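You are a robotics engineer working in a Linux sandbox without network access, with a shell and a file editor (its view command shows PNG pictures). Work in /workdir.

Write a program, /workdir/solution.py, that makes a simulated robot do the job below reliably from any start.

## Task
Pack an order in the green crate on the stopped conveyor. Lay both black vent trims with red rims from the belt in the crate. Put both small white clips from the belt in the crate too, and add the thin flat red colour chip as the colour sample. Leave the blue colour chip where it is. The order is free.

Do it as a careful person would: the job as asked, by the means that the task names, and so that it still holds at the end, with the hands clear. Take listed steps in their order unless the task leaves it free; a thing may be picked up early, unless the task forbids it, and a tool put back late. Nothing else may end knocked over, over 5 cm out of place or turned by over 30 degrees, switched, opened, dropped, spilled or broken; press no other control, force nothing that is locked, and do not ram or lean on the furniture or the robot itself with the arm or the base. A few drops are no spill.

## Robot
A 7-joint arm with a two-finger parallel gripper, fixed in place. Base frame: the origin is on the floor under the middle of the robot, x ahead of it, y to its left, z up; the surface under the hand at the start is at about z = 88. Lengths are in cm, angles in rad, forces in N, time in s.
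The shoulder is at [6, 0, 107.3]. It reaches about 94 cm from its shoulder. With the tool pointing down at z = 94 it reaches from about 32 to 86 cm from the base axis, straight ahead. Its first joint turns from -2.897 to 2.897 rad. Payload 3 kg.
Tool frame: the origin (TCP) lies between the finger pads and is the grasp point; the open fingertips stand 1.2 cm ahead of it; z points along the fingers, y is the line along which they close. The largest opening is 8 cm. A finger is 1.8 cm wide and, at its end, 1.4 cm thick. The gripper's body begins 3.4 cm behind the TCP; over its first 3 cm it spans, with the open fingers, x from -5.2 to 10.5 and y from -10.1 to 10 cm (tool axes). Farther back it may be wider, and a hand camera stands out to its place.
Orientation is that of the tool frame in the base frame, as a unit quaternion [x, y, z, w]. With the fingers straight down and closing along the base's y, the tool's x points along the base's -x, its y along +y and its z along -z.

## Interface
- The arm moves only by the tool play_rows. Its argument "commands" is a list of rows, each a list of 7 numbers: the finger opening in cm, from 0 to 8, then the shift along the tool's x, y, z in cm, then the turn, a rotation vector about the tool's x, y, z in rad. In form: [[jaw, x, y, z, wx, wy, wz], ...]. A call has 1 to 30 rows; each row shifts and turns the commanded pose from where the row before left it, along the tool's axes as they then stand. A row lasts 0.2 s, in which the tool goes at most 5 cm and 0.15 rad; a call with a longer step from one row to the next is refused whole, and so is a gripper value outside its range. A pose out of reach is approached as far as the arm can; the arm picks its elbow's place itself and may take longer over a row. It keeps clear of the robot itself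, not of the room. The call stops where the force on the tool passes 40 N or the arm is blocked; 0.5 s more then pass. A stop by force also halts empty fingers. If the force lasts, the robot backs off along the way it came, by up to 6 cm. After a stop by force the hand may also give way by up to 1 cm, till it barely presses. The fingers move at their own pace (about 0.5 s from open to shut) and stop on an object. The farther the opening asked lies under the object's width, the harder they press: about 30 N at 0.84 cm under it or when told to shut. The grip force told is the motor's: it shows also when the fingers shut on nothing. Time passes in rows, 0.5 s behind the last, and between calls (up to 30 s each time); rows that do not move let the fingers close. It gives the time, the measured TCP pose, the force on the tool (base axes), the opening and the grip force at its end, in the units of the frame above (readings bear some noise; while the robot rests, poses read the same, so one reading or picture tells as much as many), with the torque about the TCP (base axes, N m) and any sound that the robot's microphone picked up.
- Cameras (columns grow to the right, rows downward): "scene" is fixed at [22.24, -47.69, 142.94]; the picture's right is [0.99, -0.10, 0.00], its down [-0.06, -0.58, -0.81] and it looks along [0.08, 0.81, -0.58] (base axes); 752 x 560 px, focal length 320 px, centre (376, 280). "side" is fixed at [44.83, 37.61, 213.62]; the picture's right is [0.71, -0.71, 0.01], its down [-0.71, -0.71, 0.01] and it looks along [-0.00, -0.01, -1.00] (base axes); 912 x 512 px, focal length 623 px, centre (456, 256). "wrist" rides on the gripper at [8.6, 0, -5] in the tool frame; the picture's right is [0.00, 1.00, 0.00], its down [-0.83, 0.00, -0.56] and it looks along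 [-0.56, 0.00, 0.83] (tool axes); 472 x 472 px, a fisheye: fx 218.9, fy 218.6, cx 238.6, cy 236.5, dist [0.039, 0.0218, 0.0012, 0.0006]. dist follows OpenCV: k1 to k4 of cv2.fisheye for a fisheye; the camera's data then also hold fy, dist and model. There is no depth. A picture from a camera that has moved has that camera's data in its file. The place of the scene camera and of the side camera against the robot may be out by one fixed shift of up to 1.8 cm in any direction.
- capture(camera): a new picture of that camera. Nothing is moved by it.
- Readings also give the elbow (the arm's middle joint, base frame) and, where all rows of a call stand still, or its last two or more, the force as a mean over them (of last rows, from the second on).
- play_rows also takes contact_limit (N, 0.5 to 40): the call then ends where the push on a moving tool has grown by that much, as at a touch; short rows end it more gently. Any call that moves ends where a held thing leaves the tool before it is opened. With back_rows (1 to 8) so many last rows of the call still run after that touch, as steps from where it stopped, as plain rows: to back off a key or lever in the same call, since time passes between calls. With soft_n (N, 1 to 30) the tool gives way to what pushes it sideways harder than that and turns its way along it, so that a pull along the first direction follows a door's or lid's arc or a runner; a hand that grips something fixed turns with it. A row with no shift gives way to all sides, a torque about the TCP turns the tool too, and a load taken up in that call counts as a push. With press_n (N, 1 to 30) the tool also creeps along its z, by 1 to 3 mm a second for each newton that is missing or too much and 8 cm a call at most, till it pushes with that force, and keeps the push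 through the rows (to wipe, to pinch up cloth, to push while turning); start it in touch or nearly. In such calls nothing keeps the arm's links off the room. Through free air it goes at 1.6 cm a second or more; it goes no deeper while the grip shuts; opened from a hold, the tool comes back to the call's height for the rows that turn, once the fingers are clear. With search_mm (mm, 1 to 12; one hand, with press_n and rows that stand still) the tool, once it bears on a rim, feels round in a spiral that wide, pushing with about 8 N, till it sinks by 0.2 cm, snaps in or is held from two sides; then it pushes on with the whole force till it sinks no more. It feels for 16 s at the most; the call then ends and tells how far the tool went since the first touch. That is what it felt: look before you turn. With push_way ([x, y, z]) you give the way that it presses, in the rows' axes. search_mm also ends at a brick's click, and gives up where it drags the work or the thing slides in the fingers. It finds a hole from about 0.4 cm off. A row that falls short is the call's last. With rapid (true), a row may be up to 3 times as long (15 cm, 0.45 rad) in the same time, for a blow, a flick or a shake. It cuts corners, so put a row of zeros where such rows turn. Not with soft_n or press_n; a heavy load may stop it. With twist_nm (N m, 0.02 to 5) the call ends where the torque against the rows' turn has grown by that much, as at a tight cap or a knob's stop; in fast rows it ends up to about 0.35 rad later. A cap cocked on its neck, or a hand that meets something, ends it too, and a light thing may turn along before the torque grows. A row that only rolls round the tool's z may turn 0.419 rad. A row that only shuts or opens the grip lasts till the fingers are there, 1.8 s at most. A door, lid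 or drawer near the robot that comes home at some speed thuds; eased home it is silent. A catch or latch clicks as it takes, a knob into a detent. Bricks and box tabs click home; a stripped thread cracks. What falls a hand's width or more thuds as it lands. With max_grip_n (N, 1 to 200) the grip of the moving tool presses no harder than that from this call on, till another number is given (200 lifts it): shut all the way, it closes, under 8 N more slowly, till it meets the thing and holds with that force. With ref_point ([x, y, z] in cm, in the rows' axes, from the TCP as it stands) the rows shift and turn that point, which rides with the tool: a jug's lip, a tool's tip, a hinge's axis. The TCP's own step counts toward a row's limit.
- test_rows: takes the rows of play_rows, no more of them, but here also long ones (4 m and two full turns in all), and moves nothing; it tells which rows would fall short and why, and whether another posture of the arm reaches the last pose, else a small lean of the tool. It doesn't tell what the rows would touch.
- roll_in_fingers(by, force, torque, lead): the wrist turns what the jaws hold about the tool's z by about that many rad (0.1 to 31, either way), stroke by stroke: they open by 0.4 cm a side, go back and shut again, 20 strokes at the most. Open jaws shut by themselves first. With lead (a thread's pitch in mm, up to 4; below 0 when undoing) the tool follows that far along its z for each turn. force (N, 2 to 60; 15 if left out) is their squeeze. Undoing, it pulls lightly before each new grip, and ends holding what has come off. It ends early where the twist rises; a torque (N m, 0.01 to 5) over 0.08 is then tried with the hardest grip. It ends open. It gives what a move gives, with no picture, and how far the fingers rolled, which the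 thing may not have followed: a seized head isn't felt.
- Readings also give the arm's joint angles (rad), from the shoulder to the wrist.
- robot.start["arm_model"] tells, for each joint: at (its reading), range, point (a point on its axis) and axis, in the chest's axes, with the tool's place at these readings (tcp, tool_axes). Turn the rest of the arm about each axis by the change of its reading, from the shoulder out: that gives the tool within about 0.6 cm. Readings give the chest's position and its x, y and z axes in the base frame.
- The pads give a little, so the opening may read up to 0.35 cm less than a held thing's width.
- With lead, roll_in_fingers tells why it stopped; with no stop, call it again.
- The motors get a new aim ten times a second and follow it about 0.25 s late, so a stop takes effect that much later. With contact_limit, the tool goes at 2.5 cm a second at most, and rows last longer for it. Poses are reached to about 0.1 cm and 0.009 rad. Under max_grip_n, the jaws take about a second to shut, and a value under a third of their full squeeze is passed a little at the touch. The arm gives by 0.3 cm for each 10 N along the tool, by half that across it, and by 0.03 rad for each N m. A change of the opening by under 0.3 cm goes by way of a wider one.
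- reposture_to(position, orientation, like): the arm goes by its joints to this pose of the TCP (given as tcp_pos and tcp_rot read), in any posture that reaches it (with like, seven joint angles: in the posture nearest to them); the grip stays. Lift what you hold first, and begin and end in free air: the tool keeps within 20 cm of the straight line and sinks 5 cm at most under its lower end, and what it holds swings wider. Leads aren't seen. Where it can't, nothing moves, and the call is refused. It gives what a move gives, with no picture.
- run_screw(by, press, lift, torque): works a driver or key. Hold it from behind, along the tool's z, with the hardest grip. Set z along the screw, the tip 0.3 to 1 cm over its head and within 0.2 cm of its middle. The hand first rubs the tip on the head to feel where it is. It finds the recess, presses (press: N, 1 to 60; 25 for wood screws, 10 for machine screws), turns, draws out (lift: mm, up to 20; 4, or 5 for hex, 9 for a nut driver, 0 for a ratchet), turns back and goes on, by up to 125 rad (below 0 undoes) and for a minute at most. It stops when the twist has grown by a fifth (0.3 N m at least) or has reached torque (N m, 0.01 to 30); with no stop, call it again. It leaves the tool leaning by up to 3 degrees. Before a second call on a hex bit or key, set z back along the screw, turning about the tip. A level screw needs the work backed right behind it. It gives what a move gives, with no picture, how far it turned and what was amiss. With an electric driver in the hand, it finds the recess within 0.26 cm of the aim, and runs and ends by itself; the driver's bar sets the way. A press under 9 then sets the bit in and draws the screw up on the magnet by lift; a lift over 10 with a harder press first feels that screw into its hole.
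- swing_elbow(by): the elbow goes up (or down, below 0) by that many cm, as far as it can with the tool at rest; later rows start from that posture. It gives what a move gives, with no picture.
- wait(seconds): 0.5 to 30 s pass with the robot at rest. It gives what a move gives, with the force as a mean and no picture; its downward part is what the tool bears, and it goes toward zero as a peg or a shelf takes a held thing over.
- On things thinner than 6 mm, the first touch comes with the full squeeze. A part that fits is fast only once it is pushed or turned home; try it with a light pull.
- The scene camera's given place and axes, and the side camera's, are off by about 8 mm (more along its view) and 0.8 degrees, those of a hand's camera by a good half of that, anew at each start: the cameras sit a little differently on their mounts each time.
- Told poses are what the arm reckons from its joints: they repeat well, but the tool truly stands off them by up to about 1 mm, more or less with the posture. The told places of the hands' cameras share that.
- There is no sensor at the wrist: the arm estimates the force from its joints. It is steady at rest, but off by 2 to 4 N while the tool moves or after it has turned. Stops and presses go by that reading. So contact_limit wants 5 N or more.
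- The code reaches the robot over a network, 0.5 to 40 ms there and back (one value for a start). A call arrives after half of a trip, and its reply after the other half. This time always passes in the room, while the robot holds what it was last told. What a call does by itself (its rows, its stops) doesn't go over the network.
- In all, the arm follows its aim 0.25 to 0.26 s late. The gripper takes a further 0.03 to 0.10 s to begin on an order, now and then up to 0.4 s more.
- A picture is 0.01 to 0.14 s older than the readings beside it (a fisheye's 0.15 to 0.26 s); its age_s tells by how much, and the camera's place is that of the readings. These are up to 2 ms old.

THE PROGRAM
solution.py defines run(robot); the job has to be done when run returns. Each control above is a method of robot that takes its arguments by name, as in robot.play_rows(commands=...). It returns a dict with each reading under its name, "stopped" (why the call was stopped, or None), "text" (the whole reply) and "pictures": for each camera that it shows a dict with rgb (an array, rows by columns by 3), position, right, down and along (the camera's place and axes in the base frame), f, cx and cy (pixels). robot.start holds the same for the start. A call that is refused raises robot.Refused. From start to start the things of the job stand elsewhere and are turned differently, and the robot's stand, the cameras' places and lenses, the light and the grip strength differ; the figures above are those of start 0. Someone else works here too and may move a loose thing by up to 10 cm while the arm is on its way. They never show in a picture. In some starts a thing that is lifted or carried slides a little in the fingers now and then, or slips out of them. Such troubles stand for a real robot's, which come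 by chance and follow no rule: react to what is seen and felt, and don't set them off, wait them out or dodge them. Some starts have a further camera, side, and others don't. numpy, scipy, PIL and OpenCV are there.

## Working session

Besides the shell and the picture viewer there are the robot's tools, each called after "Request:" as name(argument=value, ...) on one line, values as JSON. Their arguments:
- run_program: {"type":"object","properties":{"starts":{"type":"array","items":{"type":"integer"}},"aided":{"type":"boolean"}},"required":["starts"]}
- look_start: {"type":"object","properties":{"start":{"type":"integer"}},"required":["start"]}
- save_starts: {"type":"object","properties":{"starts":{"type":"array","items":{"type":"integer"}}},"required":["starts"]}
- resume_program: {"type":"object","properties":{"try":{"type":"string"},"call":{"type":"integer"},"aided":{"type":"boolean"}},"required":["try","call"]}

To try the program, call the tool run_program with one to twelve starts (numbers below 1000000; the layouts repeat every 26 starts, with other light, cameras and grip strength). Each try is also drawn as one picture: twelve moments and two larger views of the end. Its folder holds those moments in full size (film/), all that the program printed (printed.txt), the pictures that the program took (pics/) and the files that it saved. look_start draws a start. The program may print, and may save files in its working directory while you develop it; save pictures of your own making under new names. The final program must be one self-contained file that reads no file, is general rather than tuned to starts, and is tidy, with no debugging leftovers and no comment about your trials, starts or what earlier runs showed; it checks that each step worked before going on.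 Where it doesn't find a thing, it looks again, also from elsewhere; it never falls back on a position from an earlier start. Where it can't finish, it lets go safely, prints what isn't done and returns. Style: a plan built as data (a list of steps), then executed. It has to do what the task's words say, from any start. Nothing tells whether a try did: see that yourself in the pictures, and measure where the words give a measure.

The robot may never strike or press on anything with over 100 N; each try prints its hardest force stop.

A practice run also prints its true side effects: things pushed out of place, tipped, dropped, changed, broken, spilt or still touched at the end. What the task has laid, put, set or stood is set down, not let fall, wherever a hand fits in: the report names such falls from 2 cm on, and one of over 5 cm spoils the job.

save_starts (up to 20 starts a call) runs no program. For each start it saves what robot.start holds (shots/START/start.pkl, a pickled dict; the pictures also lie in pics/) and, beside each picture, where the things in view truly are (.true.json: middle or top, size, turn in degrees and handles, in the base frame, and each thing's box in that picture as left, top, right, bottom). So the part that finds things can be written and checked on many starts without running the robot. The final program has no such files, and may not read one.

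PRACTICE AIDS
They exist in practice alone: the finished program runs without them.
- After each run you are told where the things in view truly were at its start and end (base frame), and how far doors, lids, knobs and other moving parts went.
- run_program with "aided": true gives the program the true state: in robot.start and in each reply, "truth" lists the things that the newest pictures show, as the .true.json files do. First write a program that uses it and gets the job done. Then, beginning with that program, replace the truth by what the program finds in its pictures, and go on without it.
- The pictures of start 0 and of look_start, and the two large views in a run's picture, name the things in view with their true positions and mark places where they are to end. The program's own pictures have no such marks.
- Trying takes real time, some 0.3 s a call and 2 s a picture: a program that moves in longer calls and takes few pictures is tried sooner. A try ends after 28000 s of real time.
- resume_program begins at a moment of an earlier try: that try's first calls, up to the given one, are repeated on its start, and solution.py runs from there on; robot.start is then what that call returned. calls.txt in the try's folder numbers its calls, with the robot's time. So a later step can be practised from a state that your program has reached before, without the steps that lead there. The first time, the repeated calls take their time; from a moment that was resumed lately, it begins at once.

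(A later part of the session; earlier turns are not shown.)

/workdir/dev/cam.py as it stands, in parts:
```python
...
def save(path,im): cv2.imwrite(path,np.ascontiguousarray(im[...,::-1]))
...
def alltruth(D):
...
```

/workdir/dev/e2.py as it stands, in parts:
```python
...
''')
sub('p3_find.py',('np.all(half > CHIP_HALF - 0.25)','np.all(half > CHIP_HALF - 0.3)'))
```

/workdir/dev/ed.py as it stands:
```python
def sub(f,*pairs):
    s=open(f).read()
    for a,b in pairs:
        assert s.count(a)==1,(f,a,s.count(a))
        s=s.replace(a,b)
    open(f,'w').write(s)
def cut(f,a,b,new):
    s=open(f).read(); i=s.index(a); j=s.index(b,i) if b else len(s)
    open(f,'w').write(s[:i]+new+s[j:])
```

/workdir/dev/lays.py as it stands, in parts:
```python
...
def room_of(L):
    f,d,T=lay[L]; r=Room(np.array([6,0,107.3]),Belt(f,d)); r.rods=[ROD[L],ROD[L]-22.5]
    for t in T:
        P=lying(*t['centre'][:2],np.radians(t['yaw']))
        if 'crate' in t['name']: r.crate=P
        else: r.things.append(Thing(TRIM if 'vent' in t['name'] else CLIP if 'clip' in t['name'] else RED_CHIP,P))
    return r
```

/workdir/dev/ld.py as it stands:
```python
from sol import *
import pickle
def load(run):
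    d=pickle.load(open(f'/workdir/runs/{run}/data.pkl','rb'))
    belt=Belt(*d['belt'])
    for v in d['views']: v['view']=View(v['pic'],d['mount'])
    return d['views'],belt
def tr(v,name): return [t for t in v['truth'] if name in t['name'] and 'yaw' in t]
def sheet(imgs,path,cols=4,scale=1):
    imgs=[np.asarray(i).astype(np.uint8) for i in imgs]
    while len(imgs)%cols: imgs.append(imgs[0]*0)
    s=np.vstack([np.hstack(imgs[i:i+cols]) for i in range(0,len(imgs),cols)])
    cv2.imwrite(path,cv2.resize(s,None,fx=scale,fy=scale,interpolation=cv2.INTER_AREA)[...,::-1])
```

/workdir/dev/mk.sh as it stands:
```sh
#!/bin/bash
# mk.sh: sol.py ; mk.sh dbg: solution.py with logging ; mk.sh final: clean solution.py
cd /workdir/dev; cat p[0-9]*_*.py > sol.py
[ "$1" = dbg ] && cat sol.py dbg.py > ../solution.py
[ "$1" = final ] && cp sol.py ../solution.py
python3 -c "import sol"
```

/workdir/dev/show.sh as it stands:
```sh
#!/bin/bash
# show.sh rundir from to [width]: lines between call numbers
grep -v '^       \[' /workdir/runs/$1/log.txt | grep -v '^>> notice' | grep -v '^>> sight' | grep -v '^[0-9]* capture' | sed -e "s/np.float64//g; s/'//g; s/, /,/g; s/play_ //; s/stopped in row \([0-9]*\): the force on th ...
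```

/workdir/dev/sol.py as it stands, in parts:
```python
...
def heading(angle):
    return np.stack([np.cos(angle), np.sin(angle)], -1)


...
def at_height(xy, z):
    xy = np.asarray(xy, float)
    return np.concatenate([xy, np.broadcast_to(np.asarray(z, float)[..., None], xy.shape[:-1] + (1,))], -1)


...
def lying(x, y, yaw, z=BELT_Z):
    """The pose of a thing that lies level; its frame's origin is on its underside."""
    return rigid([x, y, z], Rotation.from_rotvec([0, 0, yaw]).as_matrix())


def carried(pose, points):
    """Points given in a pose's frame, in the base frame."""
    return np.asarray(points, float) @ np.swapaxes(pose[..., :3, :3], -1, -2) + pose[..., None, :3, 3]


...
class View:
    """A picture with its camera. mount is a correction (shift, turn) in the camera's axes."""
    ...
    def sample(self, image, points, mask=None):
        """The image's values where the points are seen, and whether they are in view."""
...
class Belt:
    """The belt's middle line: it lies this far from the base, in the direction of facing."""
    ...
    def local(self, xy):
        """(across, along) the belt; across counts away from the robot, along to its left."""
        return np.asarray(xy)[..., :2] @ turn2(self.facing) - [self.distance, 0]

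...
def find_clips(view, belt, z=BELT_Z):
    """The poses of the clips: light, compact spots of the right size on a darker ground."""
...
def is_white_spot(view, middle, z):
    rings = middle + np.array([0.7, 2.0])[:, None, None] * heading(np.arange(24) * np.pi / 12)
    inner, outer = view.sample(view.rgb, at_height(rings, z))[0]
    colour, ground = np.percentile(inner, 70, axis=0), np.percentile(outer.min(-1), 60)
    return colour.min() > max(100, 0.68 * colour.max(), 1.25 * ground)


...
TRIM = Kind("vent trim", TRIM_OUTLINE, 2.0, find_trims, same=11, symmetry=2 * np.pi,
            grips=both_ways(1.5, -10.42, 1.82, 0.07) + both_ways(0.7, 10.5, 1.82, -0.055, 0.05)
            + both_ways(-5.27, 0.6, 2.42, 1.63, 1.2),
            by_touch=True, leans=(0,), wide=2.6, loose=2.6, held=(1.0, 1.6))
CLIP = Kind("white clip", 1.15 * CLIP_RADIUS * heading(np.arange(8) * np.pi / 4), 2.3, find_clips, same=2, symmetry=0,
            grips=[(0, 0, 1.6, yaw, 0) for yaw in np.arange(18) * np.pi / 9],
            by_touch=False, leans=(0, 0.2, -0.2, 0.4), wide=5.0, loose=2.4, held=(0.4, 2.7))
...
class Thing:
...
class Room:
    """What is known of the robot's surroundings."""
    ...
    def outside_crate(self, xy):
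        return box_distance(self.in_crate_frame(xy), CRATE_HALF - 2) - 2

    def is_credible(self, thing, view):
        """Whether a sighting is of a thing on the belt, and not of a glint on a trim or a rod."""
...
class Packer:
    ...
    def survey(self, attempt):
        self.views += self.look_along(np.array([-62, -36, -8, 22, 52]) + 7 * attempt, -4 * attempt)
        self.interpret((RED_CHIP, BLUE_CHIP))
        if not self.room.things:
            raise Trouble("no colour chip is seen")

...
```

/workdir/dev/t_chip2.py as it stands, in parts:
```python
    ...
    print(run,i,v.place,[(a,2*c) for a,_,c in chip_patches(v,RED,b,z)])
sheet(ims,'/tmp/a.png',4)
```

Request:
run_program(starts=[138,136], aided=true)

```text
start 138: the program ran to its end; ended at 117 s after 49 calls; force stops 0; side effects: good crate is still touched; picture: runs/016_start138/film.png
truly, at the start (base frame, cm): white trim clip middle [35.2, 36.9, 89.1], turned -55.0 degrees; green crate middle [88.4, 4.4, 94.0], turned 51.0 degrees; white trim clip middle [13.6, 70.4, 89.1], turned -61.0 degrees; red colour chip middle [50.0, 54.9, 88.1], turned -146.0 degrees; red-rimmed vent trim middle [33.1, 60.0, 89.0], turned -48.0 degrees; good crate top [88.4, 4.4, 88.4], turned 51.0 degrees; red-rimmed vent trim middle [59.4, 27.5, 89.0], turned -21.0 degrees; blue colour chip middle [21.6, 75.9, 88.1], turned -45.0 degrees
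truly, at the end (base frame, cm): white trim clip middle [35.2, 36.9, 89.1], turned -55.0 degrees; green crate middle [85.0, 7.1, 94.0], turned 51.0 degrees; white trim clip middle [13.6, 70.4, 89.1], turned -61.0 degrees; red colour chip middle [50.0, 54.9, 88.1], turned -146.0 degrees; red-rimmed vent trim middle [33.1, 60.0, 89.0], turned -48.0 degrees; good crate top [85.0, 7.1, 88.4], turned 51.0 degrees; red-rimmed vent trim middle [53.4, 33.2, 89.0], turned 131.0 degrees
^^^^^^^^^^^^^^^^^^^^^^^^^^
  File "solution.py", line 1468, in call
    _log("   probe", [(t["centre"], t["yaw"], t["tilt"]) for t in q.get("truth") or [] if "crate" in t["name"] and "yaw" in t])
                       ~^^^^^^^^^^
KeyError: 'centre'

real 136 cpu 25

start 136: the program ran to its end; ended at 108 s after 46 calls; force stops 0; side effects: good crate was pushed out of place; good crate is still touched; picture: runs/016_start136/film.png
truly, at the start (base frame, cm): white trim clip middle [41.2, 2.7, 89.1], turned 78.0 degrees; green crate middle [43.4, -58.2, 94.0], turned -124.0 degrees; white trim clip middle [41.3, 35.1, 89.1], turned 28.0 degrees; red colour chip middle [34.8, 7.1, 88.1], turned 21.0 degrees; red-rimmed vent trim middle [40.9, 22.8, 89.0], turned -93.0 degrees; good crate top [43.4, -58.2, 88.4], turned -124.0 degrees; red-rimmed vent trim middle [34.0, -13.8, 89.0], turned -109.0 degrees
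truly, at the end (base frame, cm): white trim clip middle [41.2, 2.7, 89.1], turned 78.0 degrees; green crate middle [46.8, -53.2, 94.0], turned -124.0 degrees; white trim clip middle [41.3, 35.1, 89.1], turned 28.0 degrees; red colour chip middle [34.8, 7.1, 88.1], turned 21.0 degrees; red-rimmed vent trim middle [40.9, 22.8, 89.0], turned -93.0 degrees; good crate top [46.8, -53.2, 88.4], turned -124.0 degrees; red-rimmed vent trim middle [36.4, -12.5, 89.0], turned -88.0 degrees
truly, parts that move: conveyor ramp dial turns from 0 (shut) to 270 (open) degrees: 100 at the start, 100 to 100 on the way, 100 at the end; conveyor speed dial turns from 0 (shut) to 270 (open) degrees: 135 at the start, 135 to 135 on the way, 135 at the end
^^^^^^^^^^^^^^^^^^^^^^^^^^
  File "solution.py", line 1468, in call
    _log("   probe", [(t["centre"], t["yaw"], t["tilt"]) for t in q.get("truth") or [] if "crate" in t["name"] and "yaw" in t])
                       ~^^^^^^^^^^
KeyError: 'centre'

real 134 cpu 27
```

```bash
cd /workdir/dev; sed -i 's/if "crate" in t\["name"\] and "yaw" in t\]/if "crate" in t["name"] and "centre" in t]/' dbg.py; ./mk.sh dbg; grep -n probe dbg.py
```

```text
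21:                    _log("   probe", [(t["centre"], t["yaw"], t["tilt"]) for t in q.get("truth") or [] if "crate" in t["name"] and "centre" in t])
```

Request:
run_program(starts=[138,136], aided=true)

```text
start 138: the program ran to its end; ended at 468 s after 219 calls; force stops 1, the hardest at 40 N; side effects: none; picture: runs/017_start138/film.png
truly, at the start (base frame, cm): white trim clip middle [35.2, 36.9, 89.1], turned -55.0 degrees; green crate middle [88.4, 4.4, 94.0], turned 51.0 degrees; white trim clip middle [13.6, 70.4, 89.1], turned -61.0 degrees; red colour chip middle [50.0, 54.9, 88.1], turned -146.0 degrees; red-rimmed vent trim middle [33.1, 60.0, 89.0], turned -48.0 degrees; good crate top [88.4, 4.4, 88.4], turned 51.0 degrees; red-rimmed vent trim middle [59.4, 27.5, 89.0], turned -21.0 degrees; blue colour chip middle [21.6, 75.9, 88.1], turned -45.0 degrees
truly, at the end (base frame, cm): white trim clip middle [95.0, 15.8, 92.1], turned 169.0 degrees; green crate middle [88.8, 4.6, 94.0], turned 53.0 degrees; white trim clip middle [88.3, 5.2, 92.4], turned 37.0 degrees; red colour chip middle [90.6, 8.5, 92.2], turned -134.0 degrees; red-rimmed vent trim middle [91.1, 8.2, 91.4], turned 146.0 degrees; good crate top [88.8, 4.6, 88.4], turned 53.0 degrees; red-rimmed vent trim middle [91.7, 7.9, 89.4], turned 142.0 degrees
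draw the crate clear of the rods: the arm was stopped (stopped in row 5: the held thing left the tool)
add the red chip: the red chip has slipped
add the red chip: the arm was stopped (stopped in row 10: the held thing left the tool)
The order is packed.
real 641 cpu 62

start 136: the program ran to its end; ended at 403 s after 181 calls; force stops 1, the hardest at 40 N; side effects: none; picture: runs/017_start136/film.png
truly, at the start (base frame, cm): white trim clip middle [41.2, 2.7, 89.1], turned 78.0 degrees; green crate middle [43.4, -58.2, 94.0], turned -124.0 degrees; white trim clip middle [41.3, 35.1, 89.1], turned 28.0 degrees; red colour chip middle [34.8, 7.1, 88.1], turned 21.0 degrees; red-rimmed vent trim middle [40.9, 22.8, 89.0], turned -93.0 degrees; good crate top [43.4, -58.2, 88.4], turned -124.0 degrees; red-rimmed vent trim middle [34.0, -13.8, 89.0], turned -109.0 degrees
truly, at the end (base frame, cm): white trim clip middle [48.1, -47.8, 89.5], turned -47.0 degrees; green crate middle [43.4, -58.2, 94.0], turned -124.0 degrees; white trim clip middle [52.1, -49.4, 89.5], turned -156.0 degrees; red colour chip middle [41.4, -60.4, 92.2], turned -26.0 degrees; red-rimmed vent trim middle [41.3, -61.6, 91.4], turned 145.0 degrees; good crate top [43.4, -58.2, 88.4], turned -124.0 degrees; red-rimmed vent trim middle [41.0, -61.2, 89.4], turned -35.0 degrees
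truly, parts that move: conveyor ramp dial turns from 0 (shut) to 270 (open) degrees: 100 at the start, 100 to 100 on the way, 100 at the end; conveyor speed dial turns from 0 (shut) to 270 (open) degrees: 135 at the start, 135 to 135 on the way, 135 at the end
The order is packed.
real 572 cpu 53
```

```bash
cd /workdir/dev; for r in 017_start138 017_start136; do grep -n -E "probe|>> stroke|FORCE|passed|left the tool|!! |>> lay|>> sag|   -> " ../runs/$r/log.txt | sed -e "s/np.float64//g; s/ q \[[^]]*\]//" | cut -c1-170 | awk '/>> sag/{next}1'; echo; done
```

```text
55:   -> 0.49
56:>> lay cpu22 m3.78 [60.68 41.14 89.91  2.36  0.  ]
61:38 play_ 15 9 t90 [60.67, 41.21, 97.12] F [0.1, 0.2, -0.3] gap 0.0 19.0 stopped in row 5: the held thing left the tool; the commanded pose is now the measured one | ti
62:!! trouble set_down the arm was stopped (stopped in row 5: the held thing left the tool)
76:>> stroke cpu30 Haul(outward=(2.466486123624921), length=(17.854267852689983))
81:   probe [([85.2, 7.0, 94.0], 51.0, 0)]
89:>> stroke cpu31 Haul(outward=(2.477668044304171), length=(13.759356792862361))
94:   probe [([81.6, 10.0, 94.0], 52.0, 0)]
102:>> stroke cpu32 Haul(outward=(2.4848594903246557), length=(9.245727565901717))
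107:   probe [([74.7, 15.3, 94.0], 52.0, 0)]
131:   -> 1.06
132:>> lay cpu34 m1.26 [70.58 10.74 90.3   2.42  0.  ]
146:   -> 1.0
158:97 play_ 2  t209 [41.4, 66.6, 89.9] F [0.4, 0.3, -0.5] gap 1.65 0.2 stopped in row 1: the force on the tool passed its limit at 40 N (the readings are from after the 
163:   -> 0.44
164:>> lay cpu38 m1.41 [70.73 10.68 92.35  2.49  0.  ]
178:   -> 1.0
192:117 play_ 16  t256 [50.07, 55.02, 105.33] F [0.7, -0.2, 1.1] gap 0.0 17.0 stopped in row 16: the held thing left the tool; the commanded pose is now the measured one 
193:!! trouble take the red chip has slipped
213:129 play_ 16  t277 [50.15, 55.17, 97.82] F [1.4, -1.0, 1.1] gap 0.0 18.8 stopped in row 10: the held thing left the tool; the commanded pose is now the measured one |
214:!! trouble take the arm was stopped (stopped in row 10: the held thing left the tool)
241:>> lay cpu47 m2.28 [76.77 18.92 93.69  2.36  0.  ]
254:   -> 1.0
268:>> lay cpu49 m1.03 [78.98 23.28 93.96  3.93  0.  ]
282:   -> 0.0
296:>> lay cpu52 m1.02 [73.65 14.5  94.03  2.36  0.  ]
310:   -> 0.0
318:   -> 0.0
320:   -> 1.0
327:   -> 0.0
334:   -> 0.0
365:>> stroke cpu62 Haul(outward=(2.4826600969201356), length=(-17.207473393295437))
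370:   probe [([81.1, 10.7, 94.0], 53.0, 0)]
372:   probe [([88.8, 4.6, 94.0], 53.0, 0)]

54:   -> 0.4
55:>> lay cpu26 m4.11 [ 46.75 -12.6   89.89   1.57   0.  ]
68:>> stroke cpu28 Haul(outward=(0.9801564135130479), length=(13.943369474955295))
73:   probe [([46.7, -53.2, 94.0], -124.0, 0)]
75:   probe [([51.1, -46.6, 94.0], -124.0, 0)]
99:   -> 0.33
100:>> lay cpu30 m1.31 [ 55.1  -41.41  90.26   2.48   0.  ]
114:   -> 1.0
131:   -> 0.18
132:>> lay cpu33 m1.57 [ 53.6  -40.42  92.27   2.61   0.  ]
145:   -> 1.0
158:96 play_ 2  t213 [34.72, 7.24, 89.27] F [-0.9, 0.9, 1.5] gap 6.7 0.1 stopped in row 1: the force on the tool passed its limit at 40 N (the readings are from after the
161:>> lay cpu38 m1.00 [ 48.79 -48.66  93.63   1.1    0.  ]
178:   -> 1.0
193:>> lay cpu40 m1.42 [ 55.89 -36.16  89.96   4.11   0.  ]
208:   -> 0.0
222:>> lay cpu42 m0.92 [ 59.78 -38.06  90.     4.11   0.  ]
237:   -> 0.0
245:   -> 1.0
247:   -> 0.0
254:   -> 0.0
261:   -> 0.0
293:>> stroke cpu53 Haul(outward=(0.9789552815981526), length=(-14.127394571121071))
298:   probe [([47.9, -51.6, 94.0], -124.0, 0)]
300:   probe [([43.4, -58.2, 94.0], -124.0, 0)]
```

View /workdir/runs/017_start138/film.png

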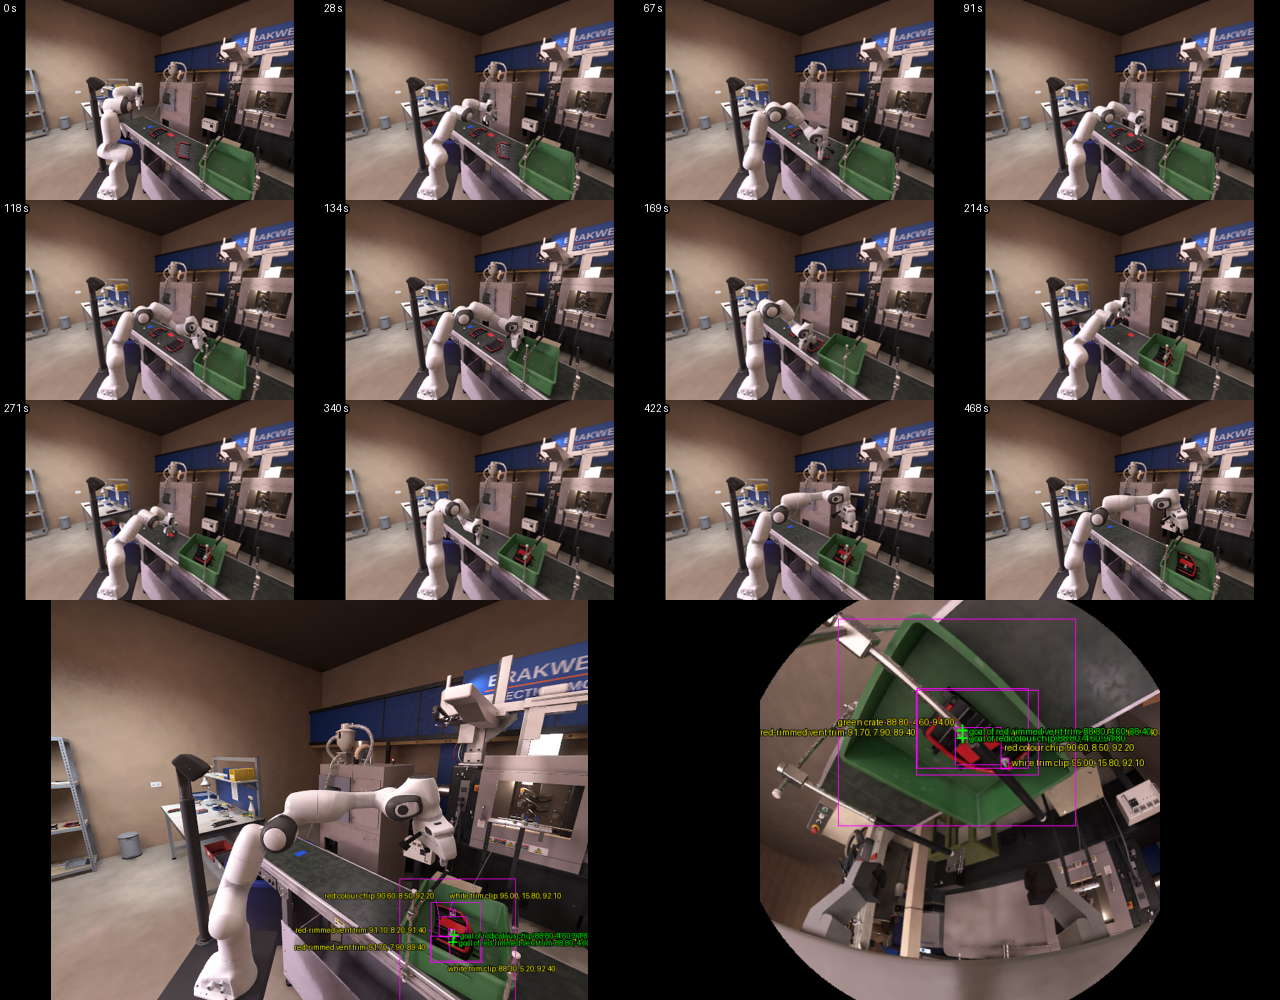

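```bash
cd /workdir/dev; ./show.sh 017_start138 108 146 150; echo; ./show.sh 017_start136 90 106 150; echo;  ./show.sh 015_start112 126 146 150
```

```text
109 2  t240 [71.36,14.75,124.93] F [-0.6,-0.4,-2.2] gap 7.38 0.1   
110 18  t244 [50.01,55.24,106.09] F [-1.9,0.9,-3.4] gap 7.38 0.1   
   things [(red c,50.1,55.04,34.1),(blue ,21.74,76.18,134.8),(white,35.34,37.06,0.0),(white,13.62,70.51,0.0)]
112 1  t246 [50.13,55.02,106.0] F [-1.4,1.9,-4.2] gap 7.38 0.1   
113 8  t248 [50.1,55.11,92.18] F [-1.2,1.5,-3.4] gap 7.38 0.1   
114 5 9 t250 [50.07,55.06,89.84] F [-0.2,-1.1,0.3] gap 7.38 0.1   
115 8 5.5 t252 [50.07,55.1,89.28] F [-0.2,-0.3,1.6] gap 7.38 0.0 TOUCH8
116 2  t253 [50.12,54.99,89.3] F [0.0,1.7,0.6] gap 5.4 23.6   
117 16  t256 [50.07,55.02,105.33] F [0.7,-0.2,1.1] gap 0.0 17.0 stopped in row 16: the held thing left the tool; the commanded pose is now the measure
!! trouble take the red chip has slipped
>> note_loss cpu40
118 2  t258 [50.06,55.02,105.33] F [1.5,-0.3,0.6] gap 7.41 0.0   
119 13  t261 [47.52,51.92,124.98] F [0.7,-0.5,1.2] gap 7.41 0.1   
   things [(red c,50.15,55.14,34.4),(blue ,21.67,76.24,136.4),(white,35.3,37.07,0.0),(white,13.45,70.7,0.0)]
>> pack red chip 1 1
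>> take red chip[50.15 55.14] None
121 2  t263 [47.52,51.92,124.94] F [1.2,-0.2,1.3] gap 7.41 0.0   
122 13  t266 [50.16,55.25,106.0] F [0.1,0.3,0.2] gap 7.41 0.1   
   things [(red c,50.09,55.18,34.0),(blue ,21.67,76.24,136.4),(white,35.47,37.14,0.0),(white,13.45,70.7,0.0)]
124 1  t268 [50.11,55.13,106.03] F [0.1,1.6,-0.2] gap 7.41 0.0   
125 8  t270 [50.05,55.17,92.21] F [-0.4,-0.3,0.9] gap 7.41 0.0   
126 5 9 t271 [50.05,55.24,89.8] F [-0.4,2.2,-0.7] gap 7.41 0.0   
127 8 5.5 t274 [50.1,55.27,89.3] F [1.1,-1.8,-0.3] gap 7.41 0.3 TOUCH8
128 2  t275 [50.1,55.26,89.31] F [0.8,-1.9,-0.1] gap 5.4 23.6   
129 16  t277 [50.15,55.17,97.82] F [1.4,-1.0,1.1] gap 0.0 18.8 stopped in row 10: the held thing left the tool; the commanded pose is now the measured
!! trouble take the arm was stopped (stopped in row 10: the held thing left the tool)
130 9  t279 [50.09,55.13,105.9] F [1.0,-2.6,-1.5] gap 0.0 19.1   
>> note_loss cpu42
131 2  t281 [50.09,55.13,105.88] F [1.1,-2.5,-1.4] gap 7.35 0.1   
132 13  t284 [47.53,51.96,125.03] F [2.3,-1.8,-0.1] gap 7.35 0.1   
   things [(red c,50.31,55.19,34.7),(blue ,21.65,76.07,136.5),(white,35.38,37.0,0.0),(white,13.43,70.5,0.0)]
>> pack red chip 1 2
>> look_at_crate 2
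134 14  t288 [71.94,5.14,125.09] F [1.7,-1.5,1.7] gap 7.35 0.1   
   crate [75.04 15.7 ] 52.3
>> take red chip[50.31 55.19] None
136 2  t290 [71.91,5.16,125.12] F [1.5,-2.1,2.1] gap 7.35 0.1   
137 15  t293 [50.18,55.08,105.9] F [3.2,-4.5,3.7] gap 7.35 0.1   
   things [(red c,50.26,55.07,33.6),(blue ,21.65,76.07,136.5),(white,35.38,37.0,0.0),(white,13.43,70.5,0.0)]
139 1  t295 [50.28,55.1,106.07] F [2.6,-3.9,1.9] gap 7.35 0.0   
140 8  t297 [50.26,55.07,92.16] F [0.4,-3.1,3.5] gap 7.35 0.1   
141 5 9 t298 [50.28,55.05,89.79] F [1.9,0.3,-0.4] gap 7.35 0.0   
142 8 5.5 t300 [50.28,55.03,89.33] F [0.8,-1.2,1.1] gap 7.35 0.0 TOUCH8
143 2  t302 [50.27,55.02,89.32] F [1.3,-0.8,0.4] gap 5.4 24.4   
144 16  t306 [50.19,55.14,106.16] F [0.5,-0.4,-1.3] gap 5.4 23.8   
>> lay m2.28 [76.77 18.92 93.69  2.36  0.  ]
145 20  t312 [76.8,18.98,106.08] F [-1.9,-1.0,-0.2] gap 5.4 24.0   
>> set_down 1.6
146 22 9 t317 [76.87,18.95,95.32] F [0.9,1.5,0.5] gap 5.4 24.1   

90 16  t205 [34.75,7.31,106.14] F [-1.8,-4.5,1.5] gap 7.4 0.0   
   things [(red c,34.8,7.28,21.1),(blue ,44.26,42.31,89.5),(white,41.15,2.81,0.0),(white,41.42,35.38,0.0)]
92 1  t206 [34.85,7.32,105.92] F [-1.2,-4.1,1.5] gap 7.4 0.0   
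93 8  t209 [34.78,7.26,92.26] F [-3.0,-3.1,1.4] gap 7.4 0.1   
94 5 9 t210 [34.81,7.3,89.81] F [3.0,-0.5,-1.6] gap 7.4 0.0   
95 8 5.5 t212 [34.79,7.28,89.27] F [-2.7,2.7,1.9] gap 7.4 0.2 TOUCH6
96 2  t213 [34.72,7.24,89.27] F [-0.9,0.9,1.5] gap 6.7 0.1 FORCE1
97 2  t214 [34.72,7.24,89.28] F [-1.1,1.0,1.6] gap 5.38 42.2   
98 16  t218 [34.86,7.32,105.95] F [-2.4,0.1,0.1] gap 5.38 41.6   
>> lay m1.00 [ 48.79 -48.66  93.63   1.1    0.  ]
99 24  t226 [48.68,-45.71,105.73] F [-2.0,-0.2,0.7] gap 5.38 42.2   
>> set_down 1.6
100 15 9 t229 [48.9,-45.57,98.63] F [-2.2,-2.5,0.8] gap 5.38 41.7   
101 7 9 t231 [48.79,-48.72,98.45] F [2.7,1.1,0.5] gap 5.38 41.8   
102 7 9 t233 [48.86,-48.65,95.33] F [-1.2,0.3,0.8] gap 5.38 42.6   
103 24 5.5 t238 [48.84,-48.67,93.22] F [0.2,0.2,0.5] gap 5.38 41.8 TOUCH18
104 2  t239 [48.84,-48.67,93.23] F [-0.2,-0.5,0.1] gap 6.38 0.1   
>> look_at_crate cpu38
105 7  t241 [48.88,-48.7,98.45] F [0.6,0.2,-3.6] gap 6.38 0.0   
106 5  t242 [48.94,-45.55,98.58] F [-0.7,-1.4,-2.3] gap 6.38 0.1   

127 1  t322 [50.07,54.92,105.95] F [1.0,0.7,1.2] gap 7.36 0.1   
128 8  t324 [50.04,54.98,92.24] F [-0.1,0.3,0.3] gap 7.36 0.1   
129 5 9 t326 [50.02,54.97,89.68] F [1.0,1.8,-0.2] gap 7.36 0.1   
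130 7 5.5 t328 [50.1,54.99,89.21] F [0.2,0.8,-0.2] gap 7.39 0.3 TOUCH7
131 2  t329 [50.07,54.95,89.23] F [-1.0,-0.4,-1.8] gap 5.38 26.7   
132 16  t333 [50.12,55.02,105.88] F [-0.5,-0.6,0.0] gap 0.0 18.7 stopped in row 16: the held thing left the tool; the commanded pose is now the measur
!! trouble take the red chip has slipped
>> note_loss cpu46
133 2  t335 [50.12,55.02,105.88] F [-0.2,-0.3,-0.2] gap 7.42 0.1   
134 18  t339 [47.63,51.89,125.04] F [-1.0,-4.6,1.4] gap 7.42 0.0   
   things [(red c,50.1,55.21,34.8),(blue ,21.61,76.14,135.9)]
>> pack red chip 1 1
>> take red chip[50.1  55.21] None
136 2  t341 [47.61,51.93,125.0] F [-1.0,-3.4,1.7] gap 7.42 0.0   
137 18  t345 [50.05,55.11,105.98] F [-0.5,-1.7,0.5] gap 7.42 0.1   
   things [(red c,50.17,55.08,34.3),(blue ,21.61,76.14,135.9)]
139 1  t347 [50.19,55.13,105.98] F [0.2,-1.0,0.5] gap 7.42 0.1   
140 8  t349 [50.14,55.05,92.21] F [-0.7,-2.1,-1.0] gap 7.42 0.2   
141 5 9 t350 [50.21,55.02,89.84] F [0.2,1.0,2.3] gap 7.42 0.0   
142 8 5.5 t352 [50.21,55.05,89.22] F [-0.4,-1.7,0.3] gap 7.42 0.1 TOUCH8
143 2  t354 [50.19,55.04,89.23] F [-0.3,-1.6,-0.9] gap 5.38 26.6   
144 16  t358 [50.1,55.07,106.0] F [-0.5,-0.4,-1.7] gap 5.38 27.3   
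>> lay m2.02 [72.12 12.89 93.56  2.47  0.  ]
145 21  t363 [72.06,12.85,106.17] F [-0.7,0.4,-1.0] gap 5.38 27.1   
>> set_down 1.6
146 23 9 t368 [72.11,12.94,95.02] F [-0.8,-1.4,2.6] gap 5.38 27.0   
```

```bash
cd /workdir/dev; cat > t_in.py <<'E'
from ld import *
import sys
ims=[]
for run in sys.argv[1:]:
    V,b=load(run)
    idx=[i for i,v in enumerate(V) if v['step']=='look_at_crate' and v['truth'] and tr(v,'crate')]
    idx=[i for i in idx if any(np.linalg.norm(np.subtract(t['centre'],tr(V[i],'crate')[0]['centre'])[:2])<18 for t in tr(V[i],'clip'))][:4]
    for i in idx:
        v=V[i]; c=tr(v,'crate')[0]; P=lying(*c['centre'][:2],np.radians(c['yaw']))
        g=np.stack(np.meshgrid(np.arange(-22,22,.14),np.arange(-16,16,.14)),-1)
        im,s=v['view'].sample(v['view'].rgb,carried(P,at_height(g,2).reshape(-1,3)).reshape(g.shape[:2]+(3,)))
        ims.append(im*(0.5+0.5*s[...,None])); print(run,i,[np.round(p[:2,3],1) for p in find_clips(v['view'],b,88.4)],[t['centre'] for t in tr(v,'clip')])
sheet(ims,'/tmp/a.png',4)
E
python3 t_in.py 017_start136 017_start138
```

```text
017_start136 24 [array([ 24. , -72.5])] [[55.9, -36.2, 89.5], [41.3, 35.1, 89.1]]
017_start136 26 [array([ 23.9, -72.4]), array([ 55.6, -36.1])] [[55.9, -36.2, 89.5], [59.9, -37.9, 89.5]]
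017_start136 27 [array([ 55.6, -36. ])] [[55.9, -36.2, 89.5], [59.9, -37.9, 89.5]]
017_start136 28 [] [[55.9, -36.2, 89.5], [59.9, -37.9, 89.5]]
017_start138 32 [array([82.4, 26.9])] [[81.1, 26.1, 92.3], [13.6, 70.4, 89.1]]
017_start138 34 [array([82.5, 26.9])] [[81.1, 26.1, 92.3], [73.9, 15.1, 92.6]]
017_start138 35 [array([75.1, 14.8])] [[81.1, 26.1, 92.3], [73.9, 15.1, 92.6]]
017_start138 36 [array([74.8, 15.8])] [[81.1, 26.1, 92.3], [73.9, 15.1, 92.6]]
```

View /tmp/a.png

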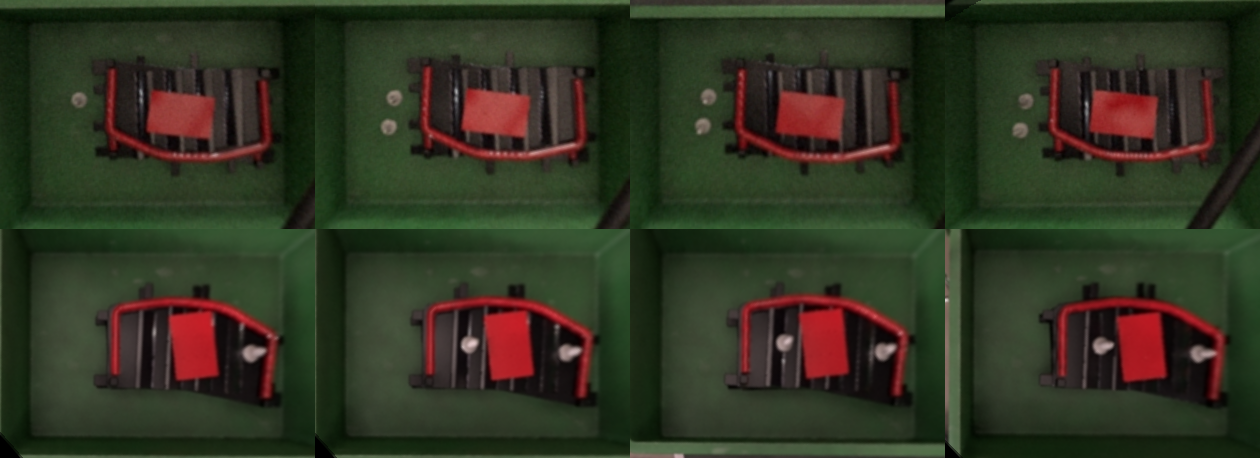

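```bash
cd /workdir/dev; cat > t_clip.py <<'E'
from ld import *
import sol,glob,os,re
from multiprocessing import Pool
np.set_printoptions(precision=2,suppress=True,linewidth=200)
def one(d):
    run=os.path.basename(d); out=[]
    try: V,b=load(run)
    except Exception: return out
    m=re.findall(r'rods \[([^\]]*)\]',open(d+'/log.txt').read())
    if not m: return out
    rods=[float(x) for x in m[-1].split()]
    rec=[]
    def spy(view,middle,z):
        rings = middle + np.array([0.7, 2.0])[:, None, None] * heading(np.arange(24) * np.pi / 12)
        inner, outer = view.sample(view.rgb, at_height(rings, z))[0]
        colour, ground = np.percentile(inner, 70, axis=0), np.percentile(outer.min(-1), 60)
        rec.append((colour.min(),colour.min()/colour.max(),colour.min()/ground)); return True
    sol.is_white_spot=spy
    crate=None; trims={}
    for i,v in enumerate(V[:45]):
        if not v['truth'] or v['gap']<2: continue
        c=tr(v,'green crate')
        if c: crate=lying(*c[0]['centre'][:2],np.radians(c[0]['yaw']))
        if crate is None: continue
        room=Room(np.array([6,0,107.3]),b,crate,rods,[Thing(TRIM,lying(*t['centre'][:2],np.radians(t['yaw']))) for t in tr(v,'vent')])
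        rec.clear(); F=sol.find_clips(v['view'],b,88.0)
        for P,r in zip(F,rec):
            true=any(np.linalg.norm(P[:2,3]-t['centre'][:2])<1.8 for t in tr(v,'clip'))
            inc=room.outside_crate(P[:2,3])<-1
            out.append((int(run.split('start')[1]),i,true,inc,room.is_credible(Thing(CLIP,P),v['view']),*r,*b.local(P[:2,3]),len(rods),max(rods)))
    return out
with Pool(2) as P: R=np.array(sum(P.map(one,sorted(glob.glob('/workdir/runs/01[1457]_*'))),[]))
np.save('/tmp/clipstats.npy',R)
for s in np.unique(R[:,0]):
    r=R[R[:,0]==s]; t=r[(r[:,2]==1)&(r[:,3]==0)]; c=r[(r[:,2]==1)&(r[:,3]==1)]
    print(int(s),'rods',r[0,-2],'belt n',len(t),np.percentile(t[:,5],[0,20,50]),t[:,6].min().round(2),np.percentile(t[:,7],[0,50]),'crate',len(c),np.percentile(c[:,5],[0,50]) if len(c) else '',c[:,7].min().round(2) if len(c) else '')
f=R[(R[:,2]==0)&((R[:,4]==1)|(R[:,3]==1))&(R[:,5]>55)&(R[:,6]>.65)&(R[:,7]>1.25)]
print(f[:,[0,1,3,5,6,7,8,9,10,11]])
E
python3 t_clip.py
```

```text
79 rods 2.0 belt n 27 [156.92 167.89 182.92] 0.83 [2.25 3.  ] crate 23 [ 84.16 111.35] 2.06
104 rods 2.0 belt n 7 [167.49 172.15 183.59] 0.88 [2.06 2.45] crate 5 [116.98 121.3 ] 2.39
107 rods 1.0 belt n 14 [163.02 177.19 185.55] 0.87 [2.16 3.05] crate 0  
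108 rods 1.0 belt n 12 [176.33 193.47 201.3 ] 0.86 [1.55 2.53] crate 11 [114.59 126.05] 2.39
110 rods 2.0 belt n 23 [141.23 148.24 154.35] 0.8 [2.27 3.05] crate 11 [ 97.23 104.57] 2.3
112 rods 2.0 belt n 28 [128.84 158.43 181.66] 0.8 [1.77 2.65] crate 13 [ 98.26 118.02] 2.24
119 rods 1.0 belt n 16 [140.31 160.41 175.4 ] 0.86 [1.69 2.56] crate 11 [104.05 113.73] 2.25
121 rods 1.0 belt n 12 [161.43 179.86 187.04] 0.86 [2.1  2.86] crate 0  
123 rods 1.0 belt n 8 [136.32 153.96 163.21] 0.83 [1.94 2.64] crate 0  
124 rods 2.0 belt n 14 [152.55 159.98 174.76] 0.85 [2.33 3.04] crate 11 [84.5  95.77] 2.2
136 rods 1.0 belt n 15 [142.95 155.12 169.54] 0.83 [2.27 2.99] crate 12 [ 68.38 103.56] 1.35
138 rods 2.0 belt n 18 [155.37 174.71 182.45] 0.86 [1.74 2.63] crate 5 [137.44 140.54] 2.55
[[104.    20.     1.    67.67   0.85   1.32  -6.46 -38.99   2.   -51.8 ]
 [108.     4.     1.    69.22   0.71   1.28   8.97 -53.93   1.   -61.73]
 [108.     6.     0.    56.35   0.89   1.26  17.18   8.57   1.   -61.73]
 [108.    14.     1.    59.61   0.72   1.28   4.38 -45.74   1.   -61.73]
 [108.    19.     1.    58.65   0.87   1.61 -15.31 -48.62   1.   -61.73]
 [108.    21.     1.    57.57   0.88   1.5  -15.37 -48.46   1.   -61.73]
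 [108.    21.     1.    60.71   0.73   1.27   4.22 -45.77   1.   -61.73]
 [108.    23.     1.    66.65   0.88   1.56 -15.31 -48.44   1.   -61.73]
 [108.    23.     1.    66.38   0.71   1.25   4.33 -45.81   1.   -61.73]
 [108.    25.     1.    63.35   0.89   1.47 -15.33 -48.32   1.   -61.73]
 [108.    25.     1.    65.12   0.77   2.73  -0.45 -52.61   1.   -61.73]
 [108.    25.     1.    66.83   0.72   1.28   4.22 -45.6    1.   -61.73]
 [108.    26.     1.    60.26   0.87   1.6  -15.42 -48.43   1.   -61.73]
 [108.    26.     1.    60.43   0.8    3.28  -0.62 -52.75   1.   -61.73]
 [108.    27.     1.    62.14   0.7    1.3    8.71 -53.79   1.   -61.73]
 [108.    28.     1.    71.55   0.7    1.29   8.5  -53.58   1.   -61.73]
 [119.    17.     1.    82.86   0.89   1.85  -3.69 -48.56   1.   -46.62]
 [119.    19.     1.    79.98   0.88   1.85  -3.67 -48.63   1.   -46.62]
 [119.    21.     1.    81.53   0.88   1.76  -3.7  -48.47   1.   -46.62]
 [119.    23.     1.    86.45   0.9    1.75  -3.77 -48.52   1.   -46.62]
 [119.    24.     1.    82.54   0.89   1.72  -3.63 -48.55   1.   -46.62]
 [119.    25.     1.    88.71   0.89   3.58   1.46 -63.52   1.   -46.62]
 [119.    26.     1.    84.25   0.89   4.01   1.52 -63.75   1.   -46.62]
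 [119.    26.     0.    79.03   0.85   1.26  13.56 -19.38   1.   -46.62]
 [124.     2.     0.    59.55   0.69   1.26   7.01  40.02   2.   -51.79]
 [124.    15.     1.    74.95   0.84   1.59  -8.27 -56.66   2.   -51.79]
 [124.    17.     1.    71.36   0.85   1.57  -8.25 -56.79   2.   -51.79]
 [124.    19.     1.    74.28   0.85   1.63  -8.19 -56.94   2.   -51.79]
 [124.    21.     1.    75.88   0.86   1.56  -8.27 -56.94   2.   -51.79]
 [124.    22.     1.    73.85   0.86   1.61  -8.32 -57.05   2.   -51.79]
 [124.    23.     1.    81.6    0.85   2.22  -8.74 -67.82   2.   -51.79]
 [124.    24.     1.    71.37   0.86   1.97  -8.73 -67.77   2.   -51.79]
 [107.     5.     0.   254.28   1.     2.39  15.16  46.73   1.   -56.78]
 [112.    20.     1.    56.97   0.76   1.31 -16.57 -50.8    2.   -51.81]
 [121.     1.     0.   123.71   0.95   1.26  15.84 -13.96   1.   -46.99]
 [121.     9.     0.   126.36   0.93   1.26  15.72 -13.84   1.   -46.99]
 [121.    21.     0.   111.12   0.97   1.3   15.88 -13.89   1.   -46.99]
 [123.    14.     0.   100.74   0.96   1.28  15.89 -23.74   1.   -56.6 ]
 [112.     3.     1.    55.76   0.68   1.33   2.12 -70.22   2.   -51.81]
 [112.    22.     1.    60.54   0.76   1.41 -11.76 -50.61   2.   -51.81]
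 [112.    24.     1.    56.13   0.75   1.35 -11.79 -50.45   2.   -51.81]
 [112.    28.     1.    60.18   0.76   1.29 -11.64 -50.55   2.   -51.81]
 [112.    30.     1.    55.53   0.75   2.4   -5.35 -37.18   2.   -51.81]
 [112.    31.     1.    57.98   0.76   1.44 -15.58 -51.86   2.   -51.81]
 [112.    32.     1.    55.06   0.74   1.48 -11.52 -50.71   2.   -51.81]
 [112.    32.     1.    56.68   0.75   1.9   -5.56 -37.22   2.   -51.81]
 [ 79.    36.     1.    75.35   0.76   1.48  -8.21 -38.     2.   -51.95]
 [136.    29.     1.    55.38   0.79   1.29   8.81 -35.97   1.   -56.6 ]
 [136.    32.     0.    64.51   0.84   1.36   6.42  45.52   1.   -56.6 ]
 [138.    28.     1.    55.92   0.74   1.27   0.28 -52.58   2.   -51.82]
 [138.    30.     1.    57.93   0.74   1.26   0.34 -52.55   2.   -51.82]
 [138.    34.     1.    55.28   0.74   1.29   0.25 -52.53   2.   -51.82]
 [138.    34.     1.   140.28   0.85   5.89  11.61 -39.32   2.   -51.82]
 [138.    38.     1.   130.67   0.83   9.38  11.74 -39.08   2.   -51.82]
 [138.    39.     1.   155.34   0.86   5.08  -2.96 -44.5    2.   -51.82]
 [138.    39.     1.    57.45   0.73   1.28   0.13 -52.74   2.   -51.82]
 [138.    39.     1.   149.5    0.85   9.2   11.18 -41.5    2.   -51.82]]
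```

```bash
cd /workdir/dev; python3 - <<'E'
from ed import *
sub('p3_find.py',('max(100, 0.68 * colour.max(), 1.25 * ground)','max(75, 0.68 * colour.max(), ground + 36)'))
E
./mk.sh dbg; cat > t_clip2.py <<'E'
from sol import *
import cam,pickle
cal=pickle.load(open('cal.pkl','rb'))
for s in cam.SURV:
    D=cam.survey(s); T=cam.alltruth(D); f,d,m=cal[s]; b=Belt(f,d)
    from lays import room_of
    room=room_of(s%26); room.belt=b
    C=[t['centre'][:2] for t in T if 'clip' in t['name']]; hits=[0]*len(C); fp=[]
    for i,dd in enumerate(D[:5]):
        v=View(dd['pic'],m)
        for P in find_clips(v,b):
            if not room.is_credible(Thing(CLIP,P),v): continue
            e=[np.linalg.norm(P[:2,3]-c) for c in C]
            if min(e)<1.5: hits[int(np.argmin(e))]+=1
            else: fp.append((i,b.local(P[:2,3]).round(0).tolist()))
    print(s,hits,fp,end=' | ')
E
python3 t_clip2.py
```

```text
52 [3, 3] [] | 53 [3, 3] [] | 54 [3, 3] [] | 55 [3, 2] [] | 56 [3, 3] [] | 57 [3, 2] [] | 58 [4, 3] [] | 59 [4, 3] [] | 60 [3, 3] [] | 61 [3, 3] [] | 62 [3, 3] [] | 63 [3, 3] [] | 64 [4, 2] [] | 65 [3, 3] [] | 66 [3, 3] [] | 67 [3, 3] [] | 69 [3, 2] [] | 70 [3, 3] [] | 71 [3, 3] [] | 72 [3, 3] [] | 74 [3, 3] [] | 75 [4, 3] [] | 
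```

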